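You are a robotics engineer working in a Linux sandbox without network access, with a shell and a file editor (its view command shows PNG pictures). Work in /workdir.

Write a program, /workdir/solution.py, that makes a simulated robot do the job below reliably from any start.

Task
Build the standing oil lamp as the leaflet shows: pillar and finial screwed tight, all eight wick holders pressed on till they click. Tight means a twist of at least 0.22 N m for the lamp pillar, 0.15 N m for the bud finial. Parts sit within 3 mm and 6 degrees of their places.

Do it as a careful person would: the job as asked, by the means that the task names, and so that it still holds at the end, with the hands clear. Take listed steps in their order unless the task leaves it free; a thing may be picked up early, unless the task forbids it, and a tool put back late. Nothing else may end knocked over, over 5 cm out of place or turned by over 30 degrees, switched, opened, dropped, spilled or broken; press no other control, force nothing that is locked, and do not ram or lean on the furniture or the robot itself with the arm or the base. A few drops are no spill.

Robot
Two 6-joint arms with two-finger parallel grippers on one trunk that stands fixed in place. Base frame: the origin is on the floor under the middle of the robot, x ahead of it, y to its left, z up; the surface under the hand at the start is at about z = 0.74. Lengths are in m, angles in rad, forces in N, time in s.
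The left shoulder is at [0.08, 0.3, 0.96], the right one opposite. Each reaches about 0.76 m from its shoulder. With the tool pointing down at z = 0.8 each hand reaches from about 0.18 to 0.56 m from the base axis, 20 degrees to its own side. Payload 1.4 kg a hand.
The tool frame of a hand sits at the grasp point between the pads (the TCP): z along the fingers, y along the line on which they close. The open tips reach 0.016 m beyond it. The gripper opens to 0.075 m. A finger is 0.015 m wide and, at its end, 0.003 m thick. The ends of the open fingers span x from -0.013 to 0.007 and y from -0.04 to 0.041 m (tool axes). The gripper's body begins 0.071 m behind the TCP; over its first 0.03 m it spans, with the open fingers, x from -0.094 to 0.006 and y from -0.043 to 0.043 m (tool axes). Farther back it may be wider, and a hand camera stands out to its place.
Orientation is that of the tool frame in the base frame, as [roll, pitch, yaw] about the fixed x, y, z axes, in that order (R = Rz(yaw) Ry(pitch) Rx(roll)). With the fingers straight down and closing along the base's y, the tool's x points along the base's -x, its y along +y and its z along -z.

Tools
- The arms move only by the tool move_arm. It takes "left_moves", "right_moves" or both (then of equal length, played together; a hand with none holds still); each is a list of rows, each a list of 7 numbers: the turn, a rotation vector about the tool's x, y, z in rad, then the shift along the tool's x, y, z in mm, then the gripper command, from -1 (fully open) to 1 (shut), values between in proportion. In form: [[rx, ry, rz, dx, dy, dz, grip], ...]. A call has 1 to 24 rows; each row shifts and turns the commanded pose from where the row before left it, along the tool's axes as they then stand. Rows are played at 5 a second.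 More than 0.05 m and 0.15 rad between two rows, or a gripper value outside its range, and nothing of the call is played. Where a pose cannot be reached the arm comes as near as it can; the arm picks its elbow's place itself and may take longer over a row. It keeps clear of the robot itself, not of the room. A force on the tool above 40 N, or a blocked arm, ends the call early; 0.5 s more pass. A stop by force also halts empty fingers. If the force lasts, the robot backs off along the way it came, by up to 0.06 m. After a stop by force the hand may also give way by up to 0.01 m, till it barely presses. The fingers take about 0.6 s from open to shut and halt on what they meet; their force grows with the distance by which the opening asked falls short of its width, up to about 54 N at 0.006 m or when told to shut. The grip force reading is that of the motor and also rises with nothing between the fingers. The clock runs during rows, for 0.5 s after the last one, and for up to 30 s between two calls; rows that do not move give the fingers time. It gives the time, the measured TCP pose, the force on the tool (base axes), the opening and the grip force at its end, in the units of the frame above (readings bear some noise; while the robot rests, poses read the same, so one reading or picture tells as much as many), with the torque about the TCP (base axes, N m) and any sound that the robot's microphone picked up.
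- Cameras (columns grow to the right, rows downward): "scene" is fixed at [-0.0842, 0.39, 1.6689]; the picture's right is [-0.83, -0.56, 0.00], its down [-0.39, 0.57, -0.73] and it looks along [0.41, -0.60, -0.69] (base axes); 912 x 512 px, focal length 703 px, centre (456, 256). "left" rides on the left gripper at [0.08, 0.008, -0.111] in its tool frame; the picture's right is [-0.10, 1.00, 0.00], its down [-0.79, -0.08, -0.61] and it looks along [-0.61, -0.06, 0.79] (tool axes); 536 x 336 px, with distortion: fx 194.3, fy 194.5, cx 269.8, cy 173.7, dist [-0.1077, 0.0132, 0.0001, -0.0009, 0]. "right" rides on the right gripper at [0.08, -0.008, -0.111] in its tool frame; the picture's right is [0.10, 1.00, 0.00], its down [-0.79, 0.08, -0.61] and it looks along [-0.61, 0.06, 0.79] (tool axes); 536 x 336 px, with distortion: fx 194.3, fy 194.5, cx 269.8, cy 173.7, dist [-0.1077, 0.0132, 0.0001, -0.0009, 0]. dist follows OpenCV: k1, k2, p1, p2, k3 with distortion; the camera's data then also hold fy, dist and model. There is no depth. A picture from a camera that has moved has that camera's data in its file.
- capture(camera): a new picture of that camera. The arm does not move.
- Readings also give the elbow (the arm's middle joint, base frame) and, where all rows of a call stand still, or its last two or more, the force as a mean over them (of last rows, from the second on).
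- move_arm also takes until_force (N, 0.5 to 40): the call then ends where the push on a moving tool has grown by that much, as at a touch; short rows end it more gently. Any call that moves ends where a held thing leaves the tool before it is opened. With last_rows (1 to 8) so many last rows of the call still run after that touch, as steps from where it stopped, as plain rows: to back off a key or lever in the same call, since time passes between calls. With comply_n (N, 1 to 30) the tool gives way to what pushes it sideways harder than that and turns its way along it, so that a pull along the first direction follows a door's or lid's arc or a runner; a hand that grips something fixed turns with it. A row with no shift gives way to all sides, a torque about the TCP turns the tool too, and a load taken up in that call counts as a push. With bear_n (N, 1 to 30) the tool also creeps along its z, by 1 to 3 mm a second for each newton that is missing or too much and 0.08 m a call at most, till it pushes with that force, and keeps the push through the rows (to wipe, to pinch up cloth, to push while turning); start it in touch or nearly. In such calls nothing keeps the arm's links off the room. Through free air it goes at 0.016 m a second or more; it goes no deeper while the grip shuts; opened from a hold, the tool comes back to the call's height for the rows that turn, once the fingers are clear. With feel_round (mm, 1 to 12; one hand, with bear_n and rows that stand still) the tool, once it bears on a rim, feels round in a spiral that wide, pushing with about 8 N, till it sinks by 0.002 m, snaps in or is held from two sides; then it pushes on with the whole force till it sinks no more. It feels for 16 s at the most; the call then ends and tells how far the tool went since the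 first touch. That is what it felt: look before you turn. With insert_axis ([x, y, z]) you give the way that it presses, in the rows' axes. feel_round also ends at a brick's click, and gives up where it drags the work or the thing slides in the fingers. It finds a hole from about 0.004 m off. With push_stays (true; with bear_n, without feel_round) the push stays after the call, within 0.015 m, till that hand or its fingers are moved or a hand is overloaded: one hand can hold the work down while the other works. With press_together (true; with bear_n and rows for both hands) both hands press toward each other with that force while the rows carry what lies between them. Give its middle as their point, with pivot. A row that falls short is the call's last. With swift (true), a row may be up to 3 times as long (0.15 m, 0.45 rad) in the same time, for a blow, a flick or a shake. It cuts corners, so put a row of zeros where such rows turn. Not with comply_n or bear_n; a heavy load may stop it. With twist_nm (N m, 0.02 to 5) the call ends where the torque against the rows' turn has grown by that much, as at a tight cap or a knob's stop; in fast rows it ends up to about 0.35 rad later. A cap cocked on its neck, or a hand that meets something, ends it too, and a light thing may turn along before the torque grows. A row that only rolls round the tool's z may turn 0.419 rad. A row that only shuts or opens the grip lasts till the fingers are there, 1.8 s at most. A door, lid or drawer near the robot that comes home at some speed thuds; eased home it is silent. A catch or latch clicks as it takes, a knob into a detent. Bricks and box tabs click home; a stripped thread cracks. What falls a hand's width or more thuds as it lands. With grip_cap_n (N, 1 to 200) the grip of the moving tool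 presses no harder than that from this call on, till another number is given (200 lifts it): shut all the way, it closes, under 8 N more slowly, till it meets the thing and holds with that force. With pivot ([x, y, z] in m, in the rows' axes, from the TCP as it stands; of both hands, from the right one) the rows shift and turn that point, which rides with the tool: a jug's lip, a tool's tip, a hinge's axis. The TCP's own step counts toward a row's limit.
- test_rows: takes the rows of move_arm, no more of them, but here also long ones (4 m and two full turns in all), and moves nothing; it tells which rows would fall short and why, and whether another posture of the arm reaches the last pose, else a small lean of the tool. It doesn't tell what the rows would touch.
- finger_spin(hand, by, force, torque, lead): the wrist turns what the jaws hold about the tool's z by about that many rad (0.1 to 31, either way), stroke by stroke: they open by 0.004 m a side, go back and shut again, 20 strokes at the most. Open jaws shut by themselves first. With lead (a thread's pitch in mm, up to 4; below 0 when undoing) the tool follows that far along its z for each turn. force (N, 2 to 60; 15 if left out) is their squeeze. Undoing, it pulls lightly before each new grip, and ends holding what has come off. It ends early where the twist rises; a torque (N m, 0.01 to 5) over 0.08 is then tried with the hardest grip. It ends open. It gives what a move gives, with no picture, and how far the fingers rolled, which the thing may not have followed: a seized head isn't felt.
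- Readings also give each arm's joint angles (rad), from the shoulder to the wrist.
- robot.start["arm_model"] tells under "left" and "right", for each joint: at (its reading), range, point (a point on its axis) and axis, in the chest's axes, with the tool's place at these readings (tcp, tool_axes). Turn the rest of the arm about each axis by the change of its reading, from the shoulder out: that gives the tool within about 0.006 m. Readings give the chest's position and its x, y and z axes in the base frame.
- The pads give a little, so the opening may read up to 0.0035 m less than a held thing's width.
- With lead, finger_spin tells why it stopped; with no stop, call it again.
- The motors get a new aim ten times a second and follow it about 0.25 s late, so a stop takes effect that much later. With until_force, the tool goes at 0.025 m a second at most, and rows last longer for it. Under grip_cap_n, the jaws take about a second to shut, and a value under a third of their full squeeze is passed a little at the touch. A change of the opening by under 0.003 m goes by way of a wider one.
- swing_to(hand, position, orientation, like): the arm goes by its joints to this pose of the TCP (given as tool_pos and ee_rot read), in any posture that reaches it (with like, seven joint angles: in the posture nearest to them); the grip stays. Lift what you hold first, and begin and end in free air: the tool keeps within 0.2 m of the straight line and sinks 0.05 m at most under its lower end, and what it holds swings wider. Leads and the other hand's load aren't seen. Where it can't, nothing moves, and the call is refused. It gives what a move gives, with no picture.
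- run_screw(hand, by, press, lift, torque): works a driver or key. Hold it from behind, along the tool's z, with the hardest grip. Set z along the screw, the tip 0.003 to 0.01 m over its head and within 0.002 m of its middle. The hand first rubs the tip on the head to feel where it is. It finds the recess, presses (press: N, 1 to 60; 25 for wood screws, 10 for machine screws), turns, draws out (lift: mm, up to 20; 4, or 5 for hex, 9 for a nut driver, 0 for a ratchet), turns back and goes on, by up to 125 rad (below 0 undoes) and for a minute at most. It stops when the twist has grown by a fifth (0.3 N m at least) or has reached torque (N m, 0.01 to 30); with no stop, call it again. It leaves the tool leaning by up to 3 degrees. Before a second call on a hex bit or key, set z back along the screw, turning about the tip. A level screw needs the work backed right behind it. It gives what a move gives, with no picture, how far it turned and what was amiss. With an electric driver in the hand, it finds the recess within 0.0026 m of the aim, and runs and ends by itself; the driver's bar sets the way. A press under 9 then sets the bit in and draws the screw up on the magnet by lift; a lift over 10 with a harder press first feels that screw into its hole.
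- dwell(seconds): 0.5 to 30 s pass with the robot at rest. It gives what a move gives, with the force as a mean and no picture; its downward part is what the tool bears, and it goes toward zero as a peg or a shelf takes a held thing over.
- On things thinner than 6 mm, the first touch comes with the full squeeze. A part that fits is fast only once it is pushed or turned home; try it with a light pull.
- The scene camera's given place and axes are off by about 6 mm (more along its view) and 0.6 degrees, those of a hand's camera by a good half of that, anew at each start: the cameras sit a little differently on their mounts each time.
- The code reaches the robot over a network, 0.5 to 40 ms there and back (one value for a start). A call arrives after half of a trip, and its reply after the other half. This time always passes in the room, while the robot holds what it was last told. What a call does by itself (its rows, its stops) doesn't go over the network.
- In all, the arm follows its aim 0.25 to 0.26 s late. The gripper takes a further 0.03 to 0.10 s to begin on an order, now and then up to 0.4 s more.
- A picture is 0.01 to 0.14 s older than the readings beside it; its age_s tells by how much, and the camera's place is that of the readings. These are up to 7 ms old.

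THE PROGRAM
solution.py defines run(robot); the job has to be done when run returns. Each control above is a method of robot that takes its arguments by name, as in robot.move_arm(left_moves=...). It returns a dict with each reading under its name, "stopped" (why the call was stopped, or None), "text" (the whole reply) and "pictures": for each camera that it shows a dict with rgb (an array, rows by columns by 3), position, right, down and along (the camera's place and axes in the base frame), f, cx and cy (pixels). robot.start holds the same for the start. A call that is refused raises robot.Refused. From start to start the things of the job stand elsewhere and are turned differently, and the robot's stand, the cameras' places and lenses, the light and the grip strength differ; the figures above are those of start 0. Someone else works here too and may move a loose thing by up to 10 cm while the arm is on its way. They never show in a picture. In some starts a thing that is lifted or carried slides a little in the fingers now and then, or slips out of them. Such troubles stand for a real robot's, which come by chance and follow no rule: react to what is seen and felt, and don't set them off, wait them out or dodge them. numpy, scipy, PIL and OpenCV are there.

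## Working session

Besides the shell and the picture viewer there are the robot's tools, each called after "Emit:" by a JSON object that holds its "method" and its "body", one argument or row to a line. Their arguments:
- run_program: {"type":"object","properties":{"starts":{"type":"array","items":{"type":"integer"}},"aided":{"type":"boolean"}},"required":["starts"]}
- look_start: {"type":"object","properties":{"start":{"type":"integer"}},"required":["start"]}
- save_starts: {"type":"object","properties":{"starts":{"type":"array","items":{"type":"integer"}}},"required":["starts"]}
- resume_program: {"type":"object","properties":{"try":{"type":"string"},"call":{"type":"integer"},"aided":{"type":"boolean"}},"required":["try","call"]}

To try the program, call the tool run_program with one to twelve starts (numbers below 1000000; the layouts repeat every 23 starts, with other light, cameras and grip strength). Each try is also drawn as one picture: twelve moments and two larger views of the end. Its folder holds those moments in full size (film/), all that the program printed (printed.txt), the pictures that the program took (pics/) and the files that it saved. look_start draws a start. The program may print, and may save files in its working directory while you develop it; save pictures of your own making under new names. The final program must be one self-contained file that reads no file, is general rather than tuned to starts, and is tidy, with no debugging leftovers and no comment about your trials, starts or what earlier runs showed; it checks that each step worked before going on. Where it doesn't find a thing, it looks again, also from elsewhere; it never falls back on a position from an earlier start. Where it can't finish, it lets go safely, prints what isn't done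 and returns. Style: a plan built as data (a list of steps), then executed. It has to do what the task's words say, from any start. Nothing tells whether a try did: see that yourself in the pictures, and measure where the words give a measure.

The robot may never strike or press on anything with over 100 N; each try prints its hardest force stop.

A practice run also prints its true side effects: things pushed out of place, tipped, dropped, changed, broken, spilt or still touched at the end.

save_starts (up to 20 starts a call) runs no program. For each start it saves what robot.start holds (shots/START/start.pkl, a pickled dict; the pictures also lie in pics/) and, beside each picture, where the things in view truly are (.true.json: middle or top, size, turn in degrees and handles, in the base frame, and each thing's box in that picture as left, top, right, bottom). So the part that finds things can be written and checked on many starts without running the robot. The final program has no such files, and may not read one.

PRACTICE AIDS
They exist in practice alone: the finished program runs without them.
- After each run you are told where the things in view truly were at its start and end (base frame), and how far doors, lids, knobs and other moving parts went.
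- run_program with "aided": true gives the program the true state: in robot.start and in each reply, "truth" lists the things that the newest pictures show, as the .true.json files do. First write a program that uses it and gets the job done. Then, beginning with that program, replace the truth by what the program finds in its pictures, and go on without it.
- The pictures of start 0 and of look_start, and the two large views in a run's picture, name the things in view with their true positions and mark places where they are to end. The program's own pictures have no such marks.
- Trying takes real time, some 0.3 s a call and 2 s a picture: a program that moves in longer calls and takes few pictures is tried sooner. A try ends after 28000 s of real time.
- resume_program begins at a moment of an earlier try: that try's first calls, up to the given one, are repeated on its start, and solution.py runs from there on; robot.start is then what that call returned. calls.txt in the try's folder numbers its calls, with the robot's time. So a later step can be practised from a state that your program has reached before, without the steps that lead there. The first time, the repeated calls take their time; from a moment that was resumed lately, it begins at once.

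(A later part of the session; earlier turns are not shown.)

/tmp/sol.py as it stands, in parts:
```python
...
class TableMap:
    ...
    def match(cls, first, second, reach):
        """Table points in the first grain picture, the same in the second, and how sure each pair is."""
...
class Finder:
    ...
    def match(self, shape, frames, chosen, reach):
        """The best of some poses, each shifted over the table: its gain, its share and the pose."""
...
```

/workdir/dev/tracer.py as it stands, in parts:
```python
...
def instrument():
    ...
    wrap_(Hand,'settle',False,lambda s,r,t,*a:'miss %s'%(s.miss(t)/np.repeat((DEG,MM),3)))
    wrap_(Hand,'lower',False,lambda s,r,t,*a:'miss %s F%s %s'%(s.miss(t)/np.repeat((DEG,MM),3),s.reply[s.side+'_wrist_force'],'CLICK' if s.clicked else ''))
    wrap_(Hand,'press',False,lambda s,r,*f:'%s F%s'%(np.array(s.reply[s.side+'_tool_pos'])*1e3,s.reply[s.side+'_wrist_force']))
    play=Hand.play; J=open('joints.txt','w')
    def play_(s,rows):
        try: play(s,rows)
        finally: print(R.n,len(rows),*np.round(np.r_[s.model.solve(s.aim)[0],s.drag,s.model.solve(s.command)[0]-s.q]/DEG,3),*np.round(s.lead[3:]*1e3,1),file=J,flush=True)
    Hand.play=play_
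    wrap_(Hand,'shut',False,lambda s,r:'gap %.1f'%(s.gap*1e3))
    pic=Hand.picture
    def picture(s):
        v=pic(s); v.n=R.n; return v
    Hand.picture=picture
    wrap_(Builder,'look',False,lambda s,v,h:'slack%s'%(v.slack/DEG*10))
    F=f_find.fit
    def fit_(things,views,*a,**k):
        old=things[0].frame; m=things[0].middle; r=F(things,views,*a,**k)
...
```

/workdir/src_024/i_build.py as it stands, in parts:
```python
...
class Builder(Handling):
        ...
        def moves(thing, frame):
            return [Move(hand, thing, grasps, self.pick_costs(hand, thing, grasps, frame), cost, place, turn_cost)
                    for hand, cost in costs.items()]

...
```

Emit:
{"method": "run_program", "body": {
  "starts": [9,32,13,36,20,43,1,18],
  "aided": true
}}

```text
start 9: the program crashed; ended at 201 s after 128 calls; force stops 1, the hardest at 67 N; side effects: ol small is still touched; picture: runs/037_start9/film.png
truly, at the start (base frame, m): oil lamp foot middle [0.567, 0.052, 0.797], turned -50.0 degrees; drip plate middle [0.675, -0.039, 0.752], turned -45.0 degrees; pot-shaped knop middle [0.279, 0.328, 0.755], turned -158.0 degrees; ribbed ring middle [0.366, 0.284, 0.749], turned -78.0 degrees; five-beaked oil dish middle [0.435, 0.175, 0.752], turned -44.0 degrees; lamp baluster middle [0.234, 0.129, 0.756], turned 126.0 degrees; three-beaked oil dish middle [0.76, -0.235, 0.751], turned -94.0 degrees; lamp pillar middle [0.582, -0.098, 0.804], turned -30.0 degrees; bud finial middle [0.621, -0.155, 0.764], turned -148.0 degrees; wick holder middle [0.419, 0.057, 0.767], turned 37.0 degrees; wick holder middle [0.283, 0.154, 0.755], turned 162.0 degrees; wick holder middle [0.747, -0.08, 0.755], turned -69.0 degrees; wick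 holder middle [0.389, -0.057, 0.755], turned 49.0 degrees; wick holder middle [0.317, 0.083, 0.755], turned 64.0 degrees; wick holder middle [0.404, -0.116, 0.755], turned -153.0 degrees; wick holder middle [0.327, 0.035, 0.755], turned 145.0 degrees
truly, at the end (base frame, m): oil lamp foot middle [0.567, 0.052, 0.797], turned -50.0 degrees; drip plate middle [0.675, -0.039, 0.752], turned -45.0 degrees; pot-shaped knop middle [0.279, 0.328, 0.755], turned -158.0 degrees; ribbed ring middle [0.366, 0.284, 0.749], turned -78.0 degrees; five-beaked oil dish middle [0.435, 0.175, 0.752], turned -44.0 degrees; lamp baluster middle [0.234, 0.129, 0.756], turned 126.0 degrees; three-beaked oil dish middle [0.76, -0.235, 0.751], turned -94.0 degrees; lamp pillar middle [0.582, -0.098, 0.804], turned -30.0 degrees; bud finial middle [0.621, -0.155, 0.764], turned -148.0 degrees; wick holder middle [0.419, 0.057, 0.767], turned 37.0 degrees; wick holder middle [0.283, 0.154, 0.755], turned 162.0 degrees; wick holder middle [0.747, -0.08, 0.755], turned -69.0 degrees; wick holder middle [0.317, 0.083, 0.755], turned 64.0 degrees; wick holder middle [0.327, 0.035, 0.755], turned 145.0 degrees; wick holder middle [0.467, -0.185, 0.755], turned -162.0 degrees; wick holder board middle [0.446, -0.022, 0.748], turned -42.0 degrees
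survey 78 calls 254 s cpu 49
wick h@[741.  -89.3 740. ]/0 713
Move(final R wick h@[743.2 -88.9 739.9]/0 cinf tilt25) w 13.7 h 13
TROUBLE stopped in row 3 (right hand): the force on the tool passed its limit at 67 N (the readings are from after the stop); the commanded pose is now the measured one 103
three-@[ 757.  -244.5  740. ]/60 699
Move(brush R three-@[ 756.8 -245.6  739.5]/56 c18.4 tilt55) w 25.4 h 22
Traceback (most recent call last):
  File "solution.py", line 16, in run
    b.pick(move); print('gap %.1f'%(move.hand.gap*1e3))
    ~~~~~~^^^^^^
  File "/workdir/dev/tracer.py", line 30, in g
    try: r=f(self,*a,**k)
           ~^^^^^^^^^^^^^
  File "/workdir/src/i_build.py", line 105, in pick
    self.grip(hand, tool, move.width)
    ~~~~~~~~~^^^^^^^^^^^^^^^^^^^^^^^^
  File "/workdir/src/i_build.py", line 93, in grip
    hand.shut(width)
    ~~~~~~~~~^^^^^^^
  File "/workdir/dev/tracer.py", line 32, in g
    if extra or not before: log(head if not before else '/'+name,'->',fmt(r),extra(self,r,*a) if extra else '')
                                                                             ~~~~~^^^^^^^^^^^
TypeError: instrument.<locals>.<lambda>() takes 2 positional arguments but 3 were given

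start 32: the program ran to its end; ended at 232 s after 153 calls; force stops 1, the hardest at 68 N; side effects: none; picture: runs/037_start32/film.png
truly, at the start (base frame, m): oil lamp foot middle [0.567, 0.052, 0.797], turned -50.0 degrees; drip plate middle [0.675, -0.039, 0.752], turned -45.0 degrees; pot-shaped knop middle [0.279, 0.328, 0.755], turned -158.0 degrees; ribbed ring middle [0.366, 0.284, 0.749], turned -78.0 degrees; five-beaked oil dish middle [0.435, 0.175, 0.752], turned -44.0 degrees; lamp baluster middle [0.234, 0.13, 0.756], turned 126.0 degrees; three-beaked oil dish middle [0.76, -0.235, 0.751], turned -94.0 degrees; lamp pillar middle [0.582, -0.098, 0.804], turned -30.0 degrees; bud finial middle [0.621, -0.155, 0.764], turned -148.0 degrees; wick holder middle [0.419, 0.057, 0.767], turned 37.0 degrees; wick holder middle [0.283, 0.154, 0.755], turned 162.0 degrees; wick holder middle [0.747, -0.08, 0.755], turned -69.0 degrees; wick holder middle [0.389, -0.056, 0.755], turned 49.0 degrees; wick holder middle [0.317, 0.084, 0.755], turned 64.0 degrees; wick holder middle [0.404, -0.116, 0.755], turned -153.0 degrees; wick holder middle [0.327, 0.035, 0.755], turned 145.0 degrees
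truly, at the end (base frame, m): oil lamp foot middle [0.567, 0.052, 0.797], turned -50.0 degrees; drip plate middle [0.675, -0.039, 0.752], turned -45.0 degrees; pot-shaped knop middle [0.279, 0.328, 0.755], turned -158.0 degrees; ribbed ring middle [0.366, 0.284, 0.749], turned -78.0 degrees; five-beaked oil dish middle [0.435, 0.175, 0.752], turned -44.0 degrees; lamp baluster middle [0.234, 0.13, 0.756], turned 126.0 degrees; three-beaked oil dish middle [0.773, -0.234, 0.751], turned -79.0 degrees; lamp pillar middle [0.582, -0.098, 0.804], turned -30.0 degrees; bud finial middle [0.621, -0.155, 0.764], turned -148.0 degrees; wick holder middle [0.419, 0.057, 0.767], turned 37.0 degrees; wick holder middle [0.283, 0.154, 0.755], turned 162.0 degrees; wick holder middle [0.747, -0.08, 0.755], turned -69.0 degrees; wick holder middle [0.389, -0.056, 0.755], turned 49.0 degrees; wick holder middle [0.317, 0.084, 0.755], turned 64.0 degrees; wick holder middle [0.404, -0.116, 0.755], turned -153.0 degrees; wick holder middle [0.327, 0.035, 0.755], turned 145.0 degrees
survey 79 calls 248 s cpu 47
wick h@[741.5 -90.  740. ]/0 713
Move(final R wick h@[742.4 -90.7 739.8]/-0 cinf tilt25) w 13.7 h 13
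TROUBLE stopped in row 1 (right hand): the force on the tool passed its limit at 68 N (the readings are from after the stop); the commanded pose is now the measured one 110
three-@[ 757.5 -244.5  740. ]/60 700
Move(final R three-@[ 755.3 -243.6  739.4]/56 c6.0 tilt50) w 25.4 h 16
TROUBLE the fingers did not close on the part 149
end 153 calls 295 s cpu 50

start 13: the program ran to its end; ended at 180 s after 107 calls; force stops 0; side effects: none; picture: runs/037_start13/film.png
truly, at the start (base frame, m): oil lamp foot middle [0.557, 0.076, 0.797], turned -49.0 degrees; drip plate middle [0.652, -0.037, 0.752], turned -36.0 degrees; pot-shaped knop middle [0.321, 0.129, 0.755], turned 139.0 degrees; ribbed ring middle [0.242, 0.241, 0.749], turned 149.0 degrees; five-beaked oil dish middle [0.43, 0.186, 0.752], turned -46.0 degrees; lamp baluster middle [0.328, 0.298, 0.756], turned -79.0 degrees; three-beaked oil dish middle [0.71, -0.225, 0.751], turned -48.0 degrees; lamp pillar middle [0.575, -0.125, 0.804], turned 168.0 degrees; bud finial middle [0.657, -0.309, 0.764], turned 137.0 degrees; wick holder middle [0.436, -0.145, 0.755], turned 13.0 degrees; wick holder middle [0.273, 0.069, 0.755], turned 155.0 degrees; wick holder middle [0.76, -0.146, 0.755], turned 168.0 degrees; wick holder middle [0.273, 0.147, 0.755], turned -55.0 degrees; wick holder middle [0.528, -0.226, 0.755], turned -13.0 degrees; wick holder middle [0.433, 0.033, 0.755], turned 4.0 degrees; wick holder middle [0.354, -0.062, 0.755], turned -111.0 degrees
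truly, at the end (base frame, m): oil lamp foot middle [0.557, 0.076, 0.797], turned -49.0 degrees; drip plate middle [0.652, -0.037, 0.752], turned -36.0 degrees; pot-shaped knop middle [0.321, 0.129, 0.755], turned 139.0 degrees; ribbed ring middle [0.242, 0.241, 0.749], turned 149.0 degrees; five-beaked oil dish middle [0.43, 0.186, 0.752], turned -46.0 degrees; lamp baluster middle [0.328, 0.298, 0.756], turned -79.0 degrees; three-beaked oil dish middle [0.71, -0.225, 0.751], turned -48.0 degrees; lamp pillar middle [0.575, -0.125, 0.804], turned 168.0 degrees; bud finial middle [0.657, -0.309, 0.764], turned 137.0 degrees; wick holder middle [0.436, -0.145, 0.755], turned 13.0 degrees; wick holder middle [0.273, 0.069, 0.755], turned 155.0 degrees; wick holder middle [0.76, -0.148, 0.755], turned 171.0 degrees; wick holder middle [0.273, 0.147, 0.755], turned -55.0 degrees; wick holder middle [0.528, -0.226, 0.755], turned -13.0 degrees; wick holder middle [0.433, 0.033, 0.755], turned 4.0 degrees; wick holder middle [0.354, -0.062, 0.755], turned -111.0 degrees
survey 77 calls 254 s cpu 49
wick h@[ 750.3 -145.3  740. ]/0 707
Move(relay R wick h@[ 753.5 -143.6  739.6]/-0 c8.1 tilt58) w 4.5 h 31
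TROUBLE the fingers did not close on the part 103
end 107 calls 281 s cpu 53

start 36: the program crashed; ended at 171 s after 106 calls; force stops 0; side effects: ol wick2 is still touched; picture: runs/037_start36/film.png
truly, at the start (base frame, m): oil lamp foot middle [0.557, 0.076, 0.797], turned -49.0 degrees; drip plate middle [0.653, -0.037, 0.752], turned -36.0 degrees; pot-shaped knop middle [0.321, 0.129, 0.755], turned 139.0 degrees; ribbed ring middle [0.242, 0.241, 0.749], turned 149.0 degrees; five-beaked oil dish middle [0.43, 0.186, 0.752], turned -46.0 degrees; lamp baluster middle [0.328, 0.298, 0.756], turned -79.0 degrees; three-beaked oil dish middle [0.71, -0.225, 0.751], turned -48.0 degrees; lamp pillar middle [0.575, -0.125, 0.804], turned 168.0 degrees; bud finial middle [0.657, -0.308, 0.764], turned 137.0 degrees; wick holder middle [0.436, -0.145, 0.755], turned 13.0 degrees; wick holder middle [0.273, 0.069, 0.755], turned 155.0 degrees; wick holder middle [0.76, -0.146, 0.755], turned 168.0 degrees; wick holder middle [0.273, 0.147, 0.755], turned -55.0 degrees; wick holder middle [0.528, -0.226, 0.755], turned -13.0 degrees; wick holder middle [0.433, 0.033, 0.755], turned 4.0 degrees; wick holder middle [0.354, -0.062, 0.755], turned -111.0 degrees
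truly, at the end (base frame, m): oil lamp foot middle [0.557, 0.076, 0.797], turned -49.0 degrees; drip plate middle [0.653, -0.037, 0.752], turned -36.0 degrees; pot-shaped knop middle [0.321, 0.129, 0.755], turned 139.0 degrees; ribbed ring middle [0.242, 0.241, 0.749], turned 149.0 degrees; five-beaked oil dish middle [0.43, 0.186, 0.752], turned -46.0 degrees; lamp baluster middle [0.328, 0.298, 0.756], turned -79.0 degrees; three-beaked oil dish middle [0.71, -0.225, 0.751], turned -48.0 degrees; lamp pillar middle [0.575, -0.125, 0.804], turned 168.0 degrees; bud finial middle [0.657, -0.308, 0.764], turned 137.0 degrees; wick holder middle [0.436, -0.145, 0.755], turned 13.0 degrees; wick holder middle [0.763, -0.148, 0.759], turned 169.0 degrees; wick holder middle [0.528, -0.226, 0.755], turned -13.0 degrees; wick holder middle [0.354, -0.062, 0.755], turned -111.0 degrees; wick holder middle [0.409, -0.102, 0.747], turned 130.0 degrees; wick holder board middle [0.456, -0.049, 0.748], turned -37.0 degrees; leaflet middle [0.669, 0.201, 0.883], turned -45.0 degrees
survey 79 calls 252 s cpu 49
wick h@[ 749.5 -147.3  740. ]/0 706
Move(relay R wick h@[ 749.9 -147.4  739.8]/-0 c7.9 tilt58) w 4.5 h 31
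Traceback (most recent call last):
  File "solution.py", line 16, in run
    b.pick(move); print('gap %.1f'%(move.hand.gap*1e3))
    ~~~~~~^^^^^^
  File "/workdir/dev/tracer.py", line 30, in g
    try: r=f(self,*a,**k)
           ~^^^^^^^^^^^^^
  File "/workdir/src/i_build.py", line 105, in pick
    self.grip(hand, tool, move.width)
    ~~~~~~~~~^^^^^^^^^^^^^^^^^^^^^^^^
  File "/workdir/src/i_build.py", line 93, in grip
    hand.shut(width)
    ~~~~~~~~~^^^^^^^
  File "/workdir/dev/tracer.py", line 32, in g
    if extra or not before: log(head if not before else '/'+name,'->',fmt(r),extra(self,r,*a) if extra else '')
                                                                             ~~~~~^^^^^^^^^^^
TypeError: instrument.<locals>.<lambda>() takes 2 positional arguments but 3 were given

start 20: the program crashed; ended at 182 s after 110 calls; force stops 0; side effects: none; picture: runs/037_start20/film.png
truly, at the start (base frame, m): oil lamp foot middle [0.515, 0.009, 0.797], turned 49.0 degrees; drip plate middle [0.635, -0.087, 0.752], turned -61.0 degrees; pot-shaped knop middle [0.274, 0.093, 0.755], turned -163.0 degrees; ribbed ring middle [0.466, 0.233, 0.749], turned 84.0 degrees; five-beaked oil dish middle [0.407, 0.128, 0.752], turned -45.0 degrees; lamp baluster middle [0.266, 0.2, 0.756], turned -48.0 degrees; three-beaked oil dish middle [0.68, -0.267, 0.751], turned 146.0 degrees; lamp pillar middle [0.593, -0.319, 0.804], turned 41.0 degrees; bud finial middle [0.75, -0.137, 0.764], turned -100.0 degrees; wick holder middle [0.429, -0.054, 0.767], turned 128.0 degrees; wick holder middle [0.35, 0.005, 0.755], turned 98.0 degrees; wick holder middle [0.593, -0.189, 0.755], turned 58.0 degrees; wick holder middle [0.305, -0.085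, 0.755], turned 116.0 degrees; wick holder middle [0.556, -0.217, 0.755], turned -107.0 degrees; wick holder middle [0.419, -0.18, 0.755], turned -62.0 degrees; wick holder middle [0.503, -0.246, 0.755], turned 116.0 degrees
truly, at the end (base frame, m): oil lamp foot middle [0.515, 0.009, 0.797], turned 49.0 degrees; drip plate middle [0.635, -0.087, 0.752], turned -61.0 degrees; pot-shaped knop middle [0.274, 0.093, 0.755], turned -163.0 degrees; ribbed ring middle [0.466, 0.233, 0.749], turned 84.0 degrees; five-beaked oil dish middle [0.407, 0.128, 0.752], turned -45.0 degrees; lamp baluster middle [0.266, 0.2, 0.756], turned -48.0 degrees; three-beaked oil dish middle [0.68, -0.267, 0.751], turned 146.0 degrees; lamp pillar middle [0.593, -0.319, 0.804], turned 41.0 degrees; bud finial middle [0.75, -0.137, 0.764], turned -100.0 degrees; wick holder middle [0.429, -0.054, 0.767], turned 128.0 degrees; wick holder middle [0.35, 0.005, 0.755], turned 98.0 degrees; wick holder middle [0.593, -0.189, 0.755], turned 58.0 degrees; wick holder middle [0.305, -0.085, 0.755], turned 116.0 degrees; wick holder middle [0.556, -0.217, 0.755], turned -107.0 degrees; wick holder middle [0.419, -0.18, 0.755], turned -62.0 degrees; wick holder middle [0.503, -0.246, 0.755], turned 116.0 degrees
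survey 76 calls 247 s cpu 49
finial@[ 756.  -122.8  740. ]/0 718
Move(final R finial@[ 756.9 -121.7  739.5]/0 cinf tilt25) w 26.0 h 25
TROUBLE the fingers did not close on the part 105
Traceback (most recent call last):
  File "solution.py", line 16, in run
    b.pick(move); print('gap %.1f'%(move.hand.gap*1e3))
    ~~~~~~^^^^^^
  File "/workdir/dev/tracer.py", line 30, in g
    try: r=f(self,*a,**k)
           ~^^^^^^^^^^^^^
  File "/workdir/src/i_build.py", line 105, in pick
    self.grip(hand, tool, move.width)
    ~~~~~~~~~^^^^^^^^^^^^^^^^^^^^^^^^
  File "/workdir/src/i_build.py", line 93, in grip
    hand.shut(width)
    ~~~~~~~~~^^^^^^^
  File "/workdir/dev/tracer.py", line 30, in g
    try: r=f(self,*a,**k)
           ~^^^^^^^^^^^^^
  File "/workdir/src/d_hand.py", line 210, in shut
    raise Trouble("the fingers did not close on the part")
d_hand.Trouble: the fingers did not close on the part

During handling of the above exception, another exception occurred:

Traceback (most recent call last):
  File "solution.py", line 21, in run
    print('TROUBLE',e,R.n); b.let_go()
                            ~~~~~~~~^^
  File "/workdir/dev/tracer.py", line 30, in g
    try: r=f(self,*a,**k)
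           ~^^^^^^^^^^^^^
  File "/workdir/src/i_build.py", line 489, in let_go
    self.park_hands()
    ~~~~~~~~~~~~~~~^^
  File "/workdir/src/i_build.py", line 476, in park_hands
    self.park(hand)
    ~~~~~~~~~^^^^^^
  File "/workdir/src/h_scene.py", line 43, in park
    hand.travel(self.space(hand), hand.model.tools(self.PARKED)[0])
    ~~~~~~~~~~~^^^^^^^^^^^^^^^^^^^^^^^^^^^^^^^^^^^^^^^^^^^^^^^^^^^^
  File "/workdir/dev/tracer.py", line 30, in g
    try: r=f(self,*a,**k)
           ~^^^^^^^^^^^^^
  File "/workdir/src/d_hand.py", line 132, in travel
    self.play(rows)
    ~~~~~~~~~^^^^^^
  File "/workdir/dev/tracer.py", line 74, in play_
    try: play(s,rows)
         ~~~~^^^^^^^^
  File "/workdir/src/d_hand.py", line 110, in play
    raise Trouble(cause)
d_hand.Trouble: row 1 steps farther than a row can; nothing moved

start 43: the program crashed; ended at 133 s after 78 calls; force stops 0; side effects: none; picture: runs/037_start43/film.png
truly, at the start (base frame, m): oil lamp foot middle [0.515, 0.009, 0.797], turned 49.0 degrees; drip plate middle [0.635, -0.087, 0.752], turned -61.0 degrees; pot-shaped knop middle [0.274, 0.093, 0.755], turned -163.0 degrees; ribbed ring middle [0.466, 0.233, 0.749], turned 84.0 degrees; five-beaked oil dish middle [0.407, 0.128, 0.752], turned -45.0 degrees; lamp baluster middle [0.266, 0.2, 0.756], turned -48.0 degrees; three-beaked oil dish middle [0.68, -0.267, 0.751], turned 146.0 degrees; lamp pillar middle [0.593, -0.319, 0.804], turned 41.0 degrees; bud finial middle [0.75, -0.137, 0.764], turned -100.0 degrees; wick holder middle [0.429, -0.054, 0.767], turned 128.0 degrees; wick holder middle [0.35, 0.005, 0.755], turned 98.0 degrees; wick holder middle [0.593, -0.189, 0.755], turned 58.0 degrees; wick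 holder middle [0.305, -0.085, 0.755], turned 116.0 degrees; wick holder middle [0.556, -0.217, 0.755], turned -107.0 degrees; wick holder middle [0.419, -0.18, 0.755], turned -62.0 degrees; wick holder middle [0.503, -0.246, 0.755], turned 116.0 degrees
truly, at the end (base frame, m): oil lamp foot middle [0.531, -0.017, 0.797], turned 47.0 degrees; drip plate middle [0.635, -0.087, 0.752], turned -61.0 degrees; pot-shaped knop middle [0.274, 0.093, 0.755], turned -163.0 degrees; ribbed ring middle [0.466, 0.233, 0.749], turned 84.0 degrees; five-beaked oil dish middle [0.407, 0.128, 0.752], turned -45.0 degrees; lamp baluster middle [0.266, 0.2, 0.756], turned -48.0 degrees; three-beaked oil dish middle [0.68, -0.267, 0.751], turned 146.0 degrees; lamp pillar middle [0.593, -0.319, 0.804], turned 41.0 degrees; bud finial middle [0.75, -0.137, 0.764], turned -100.0 degrees; wick holder middle [0.429, -0.054, 0.767], turned 128.0 degrees; wick holder middle [0.35, 0.005, 0.755], turned 98.0 degrees; wick holder middle [0.593, -0.189, 0.755], turned 58.0 degrees; wick holder middle [0.305, -0.085, 0.755], turned 116.0 degrees; wick holder middle [0.556, -0.217, 0.755], turned -107.0 degrees; wick holder middle [0.419, -0.18, 0.755], turned -62.0 degrees; wick holder middle [0.503, -0.246, 0.755], turned 116.0 degrees
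Traceback (most recent call last):
  File "solution.py", line 6, in run
    tracer.LOG=open('log.txt','w'); tracer.R=R=Robot(robot); os.makedirs('ov',exist_ok=True); instrument(); b=Builder(R); b.find_foot()
                                                                                                                          ~~~~~~~~~~~^^
  File "/workdir/src/i_build.py", line 232, in find_foot
    self.inspect(self.nearest(foot.position), foot)
    ~~~~~~~~~~~~^^^^^^^^^^^^^^^^^^^^^^^^^^^^^^^^^^^
  File "/workdir/dev/tracer.py", line 30, in g
    try: r=f(self,*a,**k)
           ~^^^^^^^^^^^^^
  File "/workdir/src/h_scene.py", line 144, in inspect
    raise Trouble(f"the {thing.shape.name} is not where it was")
d_hand.Trouble: the foot is not where it was

start 1: the program crashed; ended at 163 s after 107 calls; force stops 0; side effects: ol small is still touched; picture: runs/037_start1/film.png
truly, at the start (base frame, m): oil lamp foot middle [0.574, -0.04, 0.797], turned -39.0 degrees; drip plate middle [0.71, -0.125, 0.752], turned 50.0 degrees; pot-shaped knop middle [0.354, -0.059, 0.755], turned -49.0 degrees; ribbed ring middle [0.433, -0.206, 0.749], turned -14.0 degrees; five-beaked oil dish middle [0.463, 0.097, 0.752], turned -37.0 degrees; lamp baluster middle [0.283, -0.003, 0.756], turned 0.0 degrees; three-beaked oil dish middle [0.773, -0.299, 0.751], turned -25.0 degrees; lamp pillar middle [0.681, -0.37, 0.804], turned -48.0 degrees; bud finial middle [0.61, -0.337, 0.764], turned -63.0 degrees; wick holder middle [0.359, 0.033, 0.755], turned 37.0 degrees; wick holder middle [0.66, -0.256, 0.755], turned -120.0 degrees; wick holder middle [0.578, -0.229, 0.755], turned -87.0 degrees; wick holder middle [0.443, -0.1, 0.767], turned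 79.0 degrees; wick holder middle [0.552, -0.201, 0.767], turned -130.0 degrees; wick holder middle [0.376, -0.12, 0.755], turned 126.0 degrees; wick holder middle [0.31, 0.128, 0.755], turned 78.0 degrees
truly, at the end (base frame, m): oil lamp foot middle [0.574, -0.04, 0.797], turned -39.0 degrees; drip plate middle [0.71, -0.125, 0.752], turned 50.0 degrees; ribbed ring middle [0.433, -0.206, 0.749], turned -14.0 degrees; five-beaked oil dish middle [0.463, 0.097, 0.752], turned -37.0 degrees; three-beaked oil dish middle [0.773, -0.3, 0.751], turned -25.0 degrees; lamp pillar middle [0.681, -0.37, 0.804], turned -48.0 degrees; bud finial middle [0.61, -0.337, 0.764], turned -63.0 degrees; wick holder middle [0.359, 0.033, 0.755], turned 37.0 degrees; wick holder middle [0.66, -0.256, 0.755], turned -120.0 degrees; wick holder middle [0.578, -0.229, 0.755], turned -87.0 degrees; wick holder middle [0.552, -0.201, 0.767], turned -130.0 degrees; wick holder middle [0.376, -0.12, 0.755], turned 126.0 degrees; wick holder middle [0.31, 0.128, 0.755], turned 78.0 degrees; wick holder board middle [0.49, -0.146, 0.748], turned -45.0 degrees; leaflet middle [0.72, 0.084, 0.883], turned -45.0 degrees
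survey 79 calls 252 s cpu 52
three-@[ 774.5 -270.5  740. ]/0 715
Move(relay R three-@[ 773.3 -270.4  739.8]/5 c9.9 tilt57) w 25.4 h 22
Traceback (most recent call last):
  File "solution.py", line 16, in run
    b.pick(move); print('gap %.1f'%(move.hand.gap*1e3))
    ~~~~~~^^^^^^
  File "/workdir/dev/tracer.py", line 30, in g
    try: r=f(self,*a,**k)
           ~^^^^^^^^^^^^^
  File "/workdir/src/i_build.py", line 105, in pick
    self.grip(hand, tool, move.width)
    ~~~~~~~~~^^^^^^^^^^^^^^^^^^^^^^^^
  File "/workdir/src/i_build.py", line 93, in grip
    hand.shut(width)
    ~~~~~~~~~^^^^^^^
  File "/workdir/dev/tracer.py", line 32, in g
    if extra or not before: log(head if not before else '/'+name,'->',fmt(r),extra(self,r,*a) if extra else '')
                                                                             ~~~~~^^^^^^^^^^^
TypeError: instrument.<locals>.<lambda>() takes 2 positional arguments but 3 were given

start 18: the program ran to its end; ended at 175 s after 101 calls; force stops 0; side effects: none; picture: runs/037_start18/film.png
truly, at the start (base frame, m): oil lamp foot middle [0.503, 0.036, 0.797], turned -47.0 degrees; drip plate middle [0.638, -0.042, 0.752], turned -45.0 degrees; pot-shaped knop middle [0.25, 0.02, 0.755], turned 66.0 degrees; ribbed ring middle [0.186, 0.202, 0.749], turned -65.0 degrees; five-beaked oil dish middle [0.391, 0.18, 0.752], turned -46.0 degrees; lamp baluster middle [0.304, 0.103, 0.756], turned 83.0 degrees; three-beaked oil dish middle [0.648, -0.3, 0.751], turned -78.0 degrees; lamp pillar middle [0.765, -0.106, 0.804], turned -171.0 degrees; bud finial middle [0.59, -0.164, 0.764], turned 152.0 degrees; wick holder middle [0.351, 0.034, 0.755], turned -164.0 degrees; wick holder middle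 [0.206, 0.057, 0.755], turned -28.0 degrees; wick holder middle [0.523, 0.147, 0.755], turned 134.0 degrees; wick holder middle [0.42, -0.202, 0.755], turned 32.0 degrees; wick holder middle [0.534, -0.084, 0.755], turned 47.0 degrees; wick holder middle [0.521, -0.271, 0.755], turned 40.0 degrees; wick holder middle [0.298, -0.083, 0.755], turned -46.0 degrees
truly, at the end (base frame, m): oil lamp foot middle [0.503, 0.036, 0.797], turned -47.0 degrees; drip plate middle [0.638, -0.042, 0.752], turned -45.0 degrees; pot-shaped knop middle [0.25, 0.02, 0.755], turned 66.0 degrees; ribbed ring middle [0.186, 0.202, 0.749], turned -65.0 degrees; five-beaked oil dish middle [0.391, 0.18, 0.752], turned -46.0 degrees; lamp baluster middle [0.304, 0.103, 0.756], turned 83.0 degrees; three-beaked oil dish middle [0.648, -0.3, 0.751], turned -78.0 degrees; lamp pillar middle [0.765, -0.106, 0.804], turned -171.0 degrees; bud finial middle [0.59, -0.164, 0.764], turned 152.0 degrees; wick holder middle [0.351, 0.034, 0.755], turned -164.0 degrees; wick holder middle [0.206, 0.057, 0.755], turned -28.0 degrees; wick holder middle [0.523, 0.147, 0.755], turned 134.0 degrees; wick holder middle [0.42, -0.202, 0.755], turned 32.0 degrees; wick holder middle [0.534, -0.084, 0.755], turned 47.0 degrees; wick holder middle [0.521, -0.271, 0.755], turned 40.0 degrees; wick holder middle [0.298, -0.083, 0.755], turned -46.0 degrees
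survey 81 calls 245 s cpu 47
pillar@[ 767.5 -118.   740. ]/0 731
Move(relay R pillar@[ 771.  -117.5  739.9]/0 c4.9 tilt70) w 6.0 h 68
TROUBLE the pillar is not where it was 97
end 101 calls 266 s cpu 50
```

```bash
cd /workdir; sed -i "s/wrap_(Hand,'shut',False,lambda s,r:'gap/wrap_(Hand,'shut',False,lambda s,r,w:'gap/" dev/tracer.py; for s in 13 36 32 18; do echo == $s; sed -n '/next_move/,$p' runs/037_start$s/log.txt | tail -22 | cut -c1-190; done; tail -12 runs/037_start13/moves.txt | cut -c1-150;  tail -6 runs/037_start36/moves.txt | cut -c1-150
```

```text
== 13
  77  256 next_move([wick h@[ 750.3 -145.3  740. ]/0] [R L] .) -> Move(relay R wick h@[ 750.3 -145.3  740. ]/0 c7.9 tilt58) 
  77  256 inspect(R wick h@[ 750.3 -145.3  740. ]/0)
  78  259  travel(. T[ 180.6  440.9 1014.8]/t19) -> None miss [ 0.2 -0.8 -0.3  0.4  0.9  1.8]
  80  262  travel(. T[ 713.2 -164.6  801.5]/t55) -> None miss [ 0.5 -1.9  0.   5.4  2.  10.9]
  83  264  look(R) -> v83 slack[0. 0. 0. 0. 0. 0.]
  84  265  travel(. T[ 658.3 -116.5  871.7]/t45) -> None miss [ 0.  -0.9 -0.8  3.3 -0.5  7.4]
  87  266  look(R) -> v87 slack[0. 0. 0. 0. 0. 0.]
  87  266  fit wick h@[ 753.5 -143.6  739.6]/-0 1 [v83 v87] share 0.84 d [ 3.3  1.7 -0.4] r [-0. -0. -0.]
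  87  268 next_move([wick h@[ 753.5 -143.6  739.6]/-0] [R] .) -> Move(relay R wick h@[ 753.5 -143.6  739.6]/-0 c8.1 tilt58) 
  87  268 pick(Move(relay R wick h@[ 753.5 -143.6  739.6]/-0 c8.1 tilt58))
  90  270   settle(T[ 729.5 -148.9  822.4]/t58 0.002) -> None miss [ 0.1 -0.   0.1 -1.8 -0.2 -0.9]
  91  271  travel(. T[ 746.1 -145.1  805.4]/t58) -> None miss [-0.   0.4 -0.  -1.7 -0.1 -4. ]
  93  272  look(R) -> v93 slack[0. 0. 0. 0. 0. 0.]
  93  272  fit wick h@[ 752.8 -142.6  738.2]/0 1 [v93] share 0.85 d [-0.8  0.9 -1.4] r [-0. -0.  0.]
  94  272  settle(T[ 745.3 -144.2  798. ]/t58 0.0015) -> None miss [ 0.2 -0.4  0.1  0.9 -0.5  1.3]
 101  275  lower(T[ 745.3 -144.2  774. ]/t58 0) -> 0.0001335 miss [-0.1 -0.   0.2 -0.5  1.1 -0.1] F[0.9, -0.1, 0.8] 
 103  277 let_go()
 107  281  travel(. T[ 180.3 -445.4 1013.5]/t20) -> None miss [-0.2 -0.4 -0.2  1.7 -1.8  2. ]
== 36
  79  254 next_move([wick h@[ 749.5 -147.3  740. ]/0] [R L] .) -> Move(relay R wick h@[ 749.5 -147.3  740. ]/0 c7.9 tilt58) 
  79  254 inspect(R wick h@[ 749.5 -147.3  740. ]/0)
  80  257  travel(. T[ 181.3  441.7 1014.6]/t19) -> None miss [ 0.  -0.5 -0.4  0.8  0.9  1.8]
  82  260  travel(. T[ 712.4 -166.5  801.5]/t55) -> None miss [ 0.5 -1.7  0.2  5.   1.1 10.9]
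  85  261  look(R) -> v85 slack[0. 0. 0. 0. 0. 0.]
  86  262  travel(. T[ 657.6 -118.3  871.7]/t45) -> None miss [ 0.2 -1.1 -0.5  2.6  0.6  7.9]
  89  264  look(R) -> v89 slack[-1.4  0.1  0.2  0.4  1.2  0.1]
  89  264  fit wick h@[ 749.9 -147.4  739.8]/-0 1 [v85 v89] share 0.80 d [ 0.4 -0.1 -0.2] r [-0. -0. -0.]
  89  265 next_move([wick h@[ 749.9 -147.4  739.8]/-0] [R] .) -> Move(relay R wick h@[ 749.9 -147.4  739.8]/-0 c7.9 tilt58) 
  89  265 pick(Move(relay R wick h@[ 749.9 -147.4  739.8]/-0 c7.9 tilt58))
  92  268   settle(T[ 731.4 -151.4  816.9]/t58 0.002) -> None miss [ 0.2 -0.6  0.   0.9  0.3  2.7]
  93  268  travel(. T[ 742.5 -149.   805.6]/t58) -> None miss [-0.   0.3 -0.1 -0.8  1.5 -2.5]
  95  269  look(R) -> v95 slack[ 0.3 -0.5 -0.5 -0.6 -0.1 -0.1]
  95  269  fit wick h@[ 749.9 -147.   739.5]/-0 1 [v95] share 0.83 d [-0.1  0.4 -0.4] r [ 0. -0.  0.]
  96  270  settle(T[ 742.4 -148.6  799.2]/t58 0.0015) -> None miss [ 0.1  0.  -0.  -0.   0.5 -1. ]
 103  273  lower(T[ 742.4 -148.6  775.2]/t58 0) -> 0.002429 miss [-0.1  0.4  0.  -3.3  0.8 -2.4] F[-7.0, -1.8, 1.0] 
 105  274  settle(T[ 742.4 -148.6  775.2]/t58 0.0015) -> None miss [-0.1 -0.   0.2  0.1  0.6  0.7]
== 32
 110  268 let_go()
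 113  271  travel(. T[ 179.  -447.  1015.3]/t19) -> None miss [-0.9 -0.1  0.6  4.6 -4.6  4.9]
 113  271 next_move([three-@[ 757.5 -244.5  740. ]/60] [R L] .) -> Move(brush R three-@[ 757.5 -244.5  740. ]/60 c18.4 tilt55) 
 113  271 inspect(R three-@[ 757.5 -244.5  740. ]/60)
 115  274  travel(. T[ 720.  -237.6  832.1]/t55) -> None miss [-0.3 -1.6  0.1  4.5  2.1  8.2]
 118  275  look(R) -> v118 slack[0. 0. 0. 0. 0. 0.]
 119  276  travel(. T[ 726.1 -266.1  832.1]/t55) -> None miss [-0.2 -1.   1.1  1.7  2.6  7.3]
 122  277  look(R) -> v122 slack[0. 0. 0. 0. 0. 0.]
 122  277  fit three-@[ 755.3 -243.6  739.4]/56 1 [v118 v122] share 0.52 d [-2.2  0.9 -0.6] r [ 0.   0.  -4.1]
 122  278 next_move([three-@[ 755.3 -243.6  739.4]/56] [R] .) -> Move(final R three-@[ 755.3 -243.6  739.4]/56 c6.0 tilt50) 
 122  278 pick(Move(final R three-@[ 755.3 -243.6  739.4]/56 c6.0 tilt50))
 125  280   settle(T[ 725.6 -246.4  797.6]/t50 0.002) -> None miss [-0.5 -0.2  0.2 -0.5  0.1 -0.1]
 126  280  travel(. T[ 748.5 -244.5  790.7]/t50) -> None miss [-0.6  1.5  0.3 -5.4 -0.1 -6.9]
 129  282  look(R) -> v129 slack[0. 0. 0. 0. 0. 0.]
 129  282  fit three-@[ 755.5 -243.5  739.3]/56 1 [v129] share 0.59 d [ 0.2  0.1 -0.1] r [0.  0.  0.1]
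 131  283  settle(T[ 748.7 -244.5  784.6]/t50 0.0015) -> None miss [-0.3 -0.2  0.3 -0.2  0.2  0.9]
 134  284   press(4.75) -> None [ 755.9 -237.3  787.8] F[1.6, -1.2, 0.3]
 138  286   press(5.3) -> None [ 757.2 -236.6  779.5] F[-4.3, -1.0, 1.6]
 142  287  lower(T[ 748.7 -244.5  760.6]/t50 0) -> -0.005032 miss [-0.4 -0.8  0.5  2.1 -0.6  5. ] F[3.4, -0.1, -1.4] 
 147  290  settle(T[ 748.7 -244.5  760.6]/t50 0.0015) -> None miss [-0.4 -0.8  0.5  2.6  0.5  2.8]
 149  291 let_go()
 153  295  travel(. T[ 179.  -447.  1015.3]/t19) -> None miss [-0.7  0.   0.1  0.9 -3.1  4.1]
== 18
  81  247 next_move([pillar@[ 767.5 -118.   740. ]/0] [R L] .) -> Move(relay R pillar@[ 767.5 -118.   740. ]/0 c4.7 tilt65) 
  81  247 inspect(R pillar@[ 767.5 -118.   740. ]/0)
  82  250  travel(. T[ 194.4  458.4 1023.1]/t24) -> None miss [ 0.3 -0.7 -0.1  0.2  1.1  2.9]
  84  252  travel(. T[ 714.8 -169.7  881.9]/t55) -> None miss [ 0.3 -1.3  0.6  0.7  1.9  9.8]
  87  254  look(R) -> v87 slack[0. 0. 0. 0. 0. 0.]
  88  255  travel(. T[ 726.4 -117.6  859. ]/t55) -> None miss [ 0.6 -1.6 -0.9  4.6 -0.1 11.4]
  90  256  look(R) -> v90 slack[0. 0. 0. 0. 0. 0.]
  90  256  fit pillar@[ 771.  -117.5  739.9]/0 1 [v87 v90] share 0.46 d [ 3.5  0.5 -0.1] r [0. 0. 0.]
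  90  257 next_move([pillar@[ 771.  -117.5  739.9]/0] [R] .) -> Move(relay R pillar@[ 771.  -117.5  739.9]/0 c4.9 tilt70) 
  90  257 pick(Move(relay R pillar@[ 771.  -117.5  739.9]/0 c4.9 tilt70))
  94  260   settle(T[ 733.7 -144.6  854.6]/t70 0.002) -> None miss [-0.1 -0.1  0.3 -0.6  0.3  0.7]
  95  261  travel(. T[ 764.1 -122.5  840.9]/t70) -> None miss [ 0.1  1.  -0.3 -1.3 -0.8 -4.8]
  97  262  look(R) -> v97 slack[0. 0. 0. 0. 0. 0.]
  97  262  fit pillar@[ 771.9 -118.6  740. ]/0 1 [v97] share 0.25 d [ 0.9 -1.1  0.1] r [-0. -0. -0.]
  97  262 let_go()
 101  266  travel(. T[ 185.  -451.3 1017.6]/t20) -> None miss [-0.4 -0.1 -0.2 -0.8 -2.1  2. ]
96 r 2 [ 752.6 -144.3  796.4] F [-1.4, -0.9, 0.6] T [-0.01, 0.06, 0.06] g23.6  
97 r 2 [ 751.3 -145.7  789.8] F [-4.1, -0.9, 1.0] T [-0.06, 0.06, -0.03] g23.6  
98 r 2 [ 751.9 -144.2  790.1] F [-7.2, -1.1, 1.7] T [-0.02, 0.05, 0.04] g23.6  
99 r 2 [ 752.  -145.7  788.6] F [-0.5, 0.2, 1.6] T [-0.04, 0.08, 0.0] g23.6  
100 r 2 [ 751.  -145.   783.5] F [-6.2, -1.8, 2.0] T [-0.03, 0.04, 0.0] g23.6  
101 r 2 [ 752.6 -146.   784.3] F [0.9, -0.1, 0.8] T [-0.01, -0.01, -0.01] g23.6  
102 r 3 [ 755.1 -145.6  788. ] F [-4.3, -1.3, 2.4] T [-0.03, -0.01, 0.0] g0.0  
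103 r 2 [ 754.6 -145.5  786.9] F [-3.3, -0.6, 1.5] T [0.02, -0.03, -0.03] g24.0  
104 r 2 [ 754.7 -146.4  786.8] F [-0.3, 0.2, 1.4] T [0.0, -0.02, -0.01] g33.8  
105 r 6 [ 717.  -155.5  821.8] F [5.2, 1.0, -1.9] T [-0.01, 0.06, 0.02] g33.8  
106 r 24 [ 343.  -493.8 1011.5] F [2.3, -1.4, 1.1] T [-0.05, -0.05, -0.01] g33.8  
107 r 7 [ 184.7 -449.  1019.1] F [0.4, -0.7, 0.6] T [-0.04, 0.01, -0.04] g33.8  
101 r 2 [ 748.8 -149.3  785.6] F [1.9, 1.0, 0.3] T [-0.02, 0.06, 0.03] g23.7  
102 r 2 [ 747.8 -147.3  784. ] F [-6.4, -2.0, 1.3] T [0.0, 0.03, 0.05] g23.7  
103 r 2 [ 751.6 -148.9  786.9] F [-7.0, -1.8, 1.0] T [0.0, -0.04, -0.02] g23.7  
104 r 2 [ 746.1 -147.4  779.6] F [7.1, 1.3, -2.2] T [-0.01, 0.06, 0.03] g23.7  
105 r 2 [ 748.3 -148.6  783.7] F [-0.5, -1.2, -1.2] T [-0.01, 0.04, -0.02] g23.7  
106 r 3 [ 750.2 -147.7  787.1] F [-2.7, -0.2, -0.8] T [0.05, 0.0, 0.01] g3.7  
```

```bash
cd /workdir; cat > /tmp/osc.py <<'EOF'
import re,glob,numpy as np
rows=[]
for f in glob.glob('runs/031_*/moves.txt')+glob.glob('runs/037_*/moves.txt'):
    prev=None
    for l in open(f):
        m=re.match(r'(\d+) (\w) (\d+) \[([^\]]*)\].* g([\d.]+)',l); n,s,k,p,g=int(m[1]),m[2],int(m[3]),np.array(m[4].split(),float),float(m[5])
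        if prev and prev[1]==s and prev[0]==n-1:
            reach=np.hypot(p[0]-60,p[1]-(300 if s=='l' else -300))
            if k==1 and prev[2]>1: rows.append((0,reach,prev[2],*(p-prev[3]),p[2]))
            if k==3 and g<prev[4]-4: rows.append((1,reach,prev[2],*(p-prev[3]),p[2]))
        prev=(n,s,k,p,g)
r=np.array(rows)
for kind in (0,1):
  for lo,hi in((0,300),(300,400),(400,500),(500,550),(550,600),(600,650),(650,800)):
    for short in (1,0):
        q=r[(r[:,0]==kind)&(r[:,1]>lo)&(r[:,1]<=hi)&((r[:,2]<=3)==short)]
        if len(q): print('rest' if kind==0 else 'shut',lo,hi,'short' if short else 'long ',len(q),'dz mean %.1f sd %.1f max %.1f'%(q[:,5].mean(),q[:,5].std(),abs(q[:,5]).max()),'dxy rms %.1f'%np.sqrt(np.mean(q[:,3]**2+q[:,4]**2)))
EOF
python3 /tmp/osc.py; tail -22 runs/037_start32/moves.txt | cut -c1-120 | head -19; cat dev/four.py | head -20; OMP_NUM_THREADS=1 python3 dev/four.py 037_start18:87 037_start18:90 037_start18:97 037_start32:129
```

```text
rest 0 300 short 36 dz mean -0.0 sd 0.1 max 0.5 dxy rms 0.2
rest 0 300 long  644 dz mean -0.0 sd 0.2 max 1.3 dxy rms 0.4
rest 300 400 short 45 dz mean 0.0 sd 0.2 max 0.6 dxy rms 0.4
rest 300 400 long  558 dz mean 0.1 sd 0.2 max 1.8 dxy rms 0.5
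rest 400 500 short 57 dz mean 0.2 sd 0.9 max 5.7 dxy rms 2.0
rest 400 500 long  307 dz mean 0.0 sd 0.3 max 1.9 dxy rms 0.6
rest 500 550 short 58 dz mean -0.0 sd 0.4 max 2.2 dxy rms 0.5
rest 500 550 long  245 dz mean -0.1 sd 0.4 max 2.7 dxy rms 0.7
rest 550 600 short 42 dz mean 0.1 sd 0.3 max 0.8 dxy rms 0.5
rest 550 600 long  148 dz mean -0.1 sd 0.5 max 2.8 dxy rms 0.7
rest 600 650 short 19 dz mean 0.0 sd 0.2 max 0.5 dxy rms 0.3
rest 600 650 long  40 dz mean -0.1 sd 1.0 max 5.4 dxy rms 0.6
rest 650 800 short 12 dz mean -0.5 sd 1.7 max 4.1 dxy rms 1.2
rest 650 800 long  38 dz mean 0.1 sd 0.6 max 1.7 dxy rms 0.6
shut 0 300 short 20 dz mean -0.1 sd 0.3 max 0.6 dxy rms 0.7
shut 300 400 short 73 dz mean -0.0 sd 0.2 max 1.0 dxy rms 0.7
shut 400 500 short 90 dz mean -0.1 sd 1.0 max 9.0 dxy rms 1.3
shut 500 550 short 77 dz mean -0.0 sd 0.4 max 2.0 dxy rms 1.3
shut 550 600 short 62 dz mean -0.0 sd 0.4 max 1.8 dxy rms 0.8
shut 600 650 short 9 dz mean -0.2 sd 0.6 max 1.8 dxy rms 0.8
shut 650 800 short 16 dz mean 1.0 sd 3.7 max 13.9 dxy rms 3.0
132 r 2 [ 751.5 -235.3  783.2] F [0.5, -0.8, -0.8] T [-0.01, 0.03, 0.05] g35.0  
133 r 2 [ 758.1 -236.4  793. ] F [0.2, 0.5, 0.3] T [0.01, -0.07, -0.01] g35.0  
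134 r 3 [ 755.9 -237.3  787.8] F [1.6, -1.2, 0.3] T [-0.05, -0.01, 0.0] g35.0  
135 r 2 [ 755.  -235.   786.3] F [-1.8, 0.1, 0.4] T [-0.02, 0.01, -0.02] g35.0  
136 r 2 [ 754.5 -235.3  779.6] F [2.1, -0.4, -0.4] T [0.01, 0.07, -0.02] g35.0  
137 r 2 [ 758.9 -236.3  784.3] F [-3.7, 1.0, 2.4] T [-0.02, 0.01, -0.03] g35.0  
138 r 2 [ 757.2 -236.6  779.5] F [-4.3, -1.0, 1.6] T [0.01, -0.04, -0.02] g35.0  
139 r 2 [ 752.9 -235.8  773.8] F [3.7, 0.9, -1.1] T [0.05, 0.05, 0.03] g35.0  
140 r 2 [ 756.9 -235.3  780.4] F [-3.5, -1.4, 2.1] T [0.06, -0.04, 0.02] g35.0  
141 r 2 [ 754.6 -236.9  775.5] F [-0.4, 0.2, 0.7] T [0.01, 0.03, -0.02] g35.0  
142 r 2 [ 751.7 -235.   767.6] F [3.4, -0.1, -1.4] T [0.01, 0.02, 0.05] g35.0  
143 r 2 [ 752.2 -236.3  769.1] F [5.6, -0.3, -0.9] T [0.04, 0.03, -0.03] g35.0  
144 r 2 [ 757.  -234.7  777.6] F [-3.3, -0.6, 0.7] T [0.03, 0.0, 0.03] g35.0  
145 r 2 [ 751.7 -236.7  768.7] F [-1.3, 0.0, -1.0] T [-0.01, 0.06, 0.01] g35.0  
146 r 2 [ 756.3 -235.3  775.6] F [-1.6, -0.1, -0.2] T [0.01, -0.01, 0.02] g35.0  
147 r 2 [ 751.3 -236.2  769.8] F [3.3, 0.5, -1.2] T [0.01, 0.03, -0.02] g35.0  
148 r 3 [ 750.3 -236.4  770. ] F [-5.4, -0.7, -1.9] T [0.02, 0.03, 0.0] g4.1  
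149 r 2 [ 757.3 -236.9  780.7] F [-4.3, 0.0, 2.1] T [-0.04, -0.04, -0.01] g35.0  
150 r 2 [ 757.8 -237.4  781.4] F [-1.0, -0.1, 0.5] T [-0.01, -0.03, -0.01] g45.1  
import sys,cv2,numpy as np
ims=[]
for a in sys.argv[1:]:
    r,n=a.split(':'); im=cv2.resize(cv2.imread('/workdir/runs/%s/ov/%s.jpg'%(r,n)),None,fx=.66,fy=.66,interpolation=cv2.INTER_AREA); cv2.putText(im,a,(3,14),0,.5,(0,0,255)); ims.append(im)
if len(ims)%2: ims.append(0*ims[0])
cv2.imwrite('/workdir/view/t.png',np.vstack([np.hstack(ims[i:i+2]) for i in range(0,len(ims),2)]))
```

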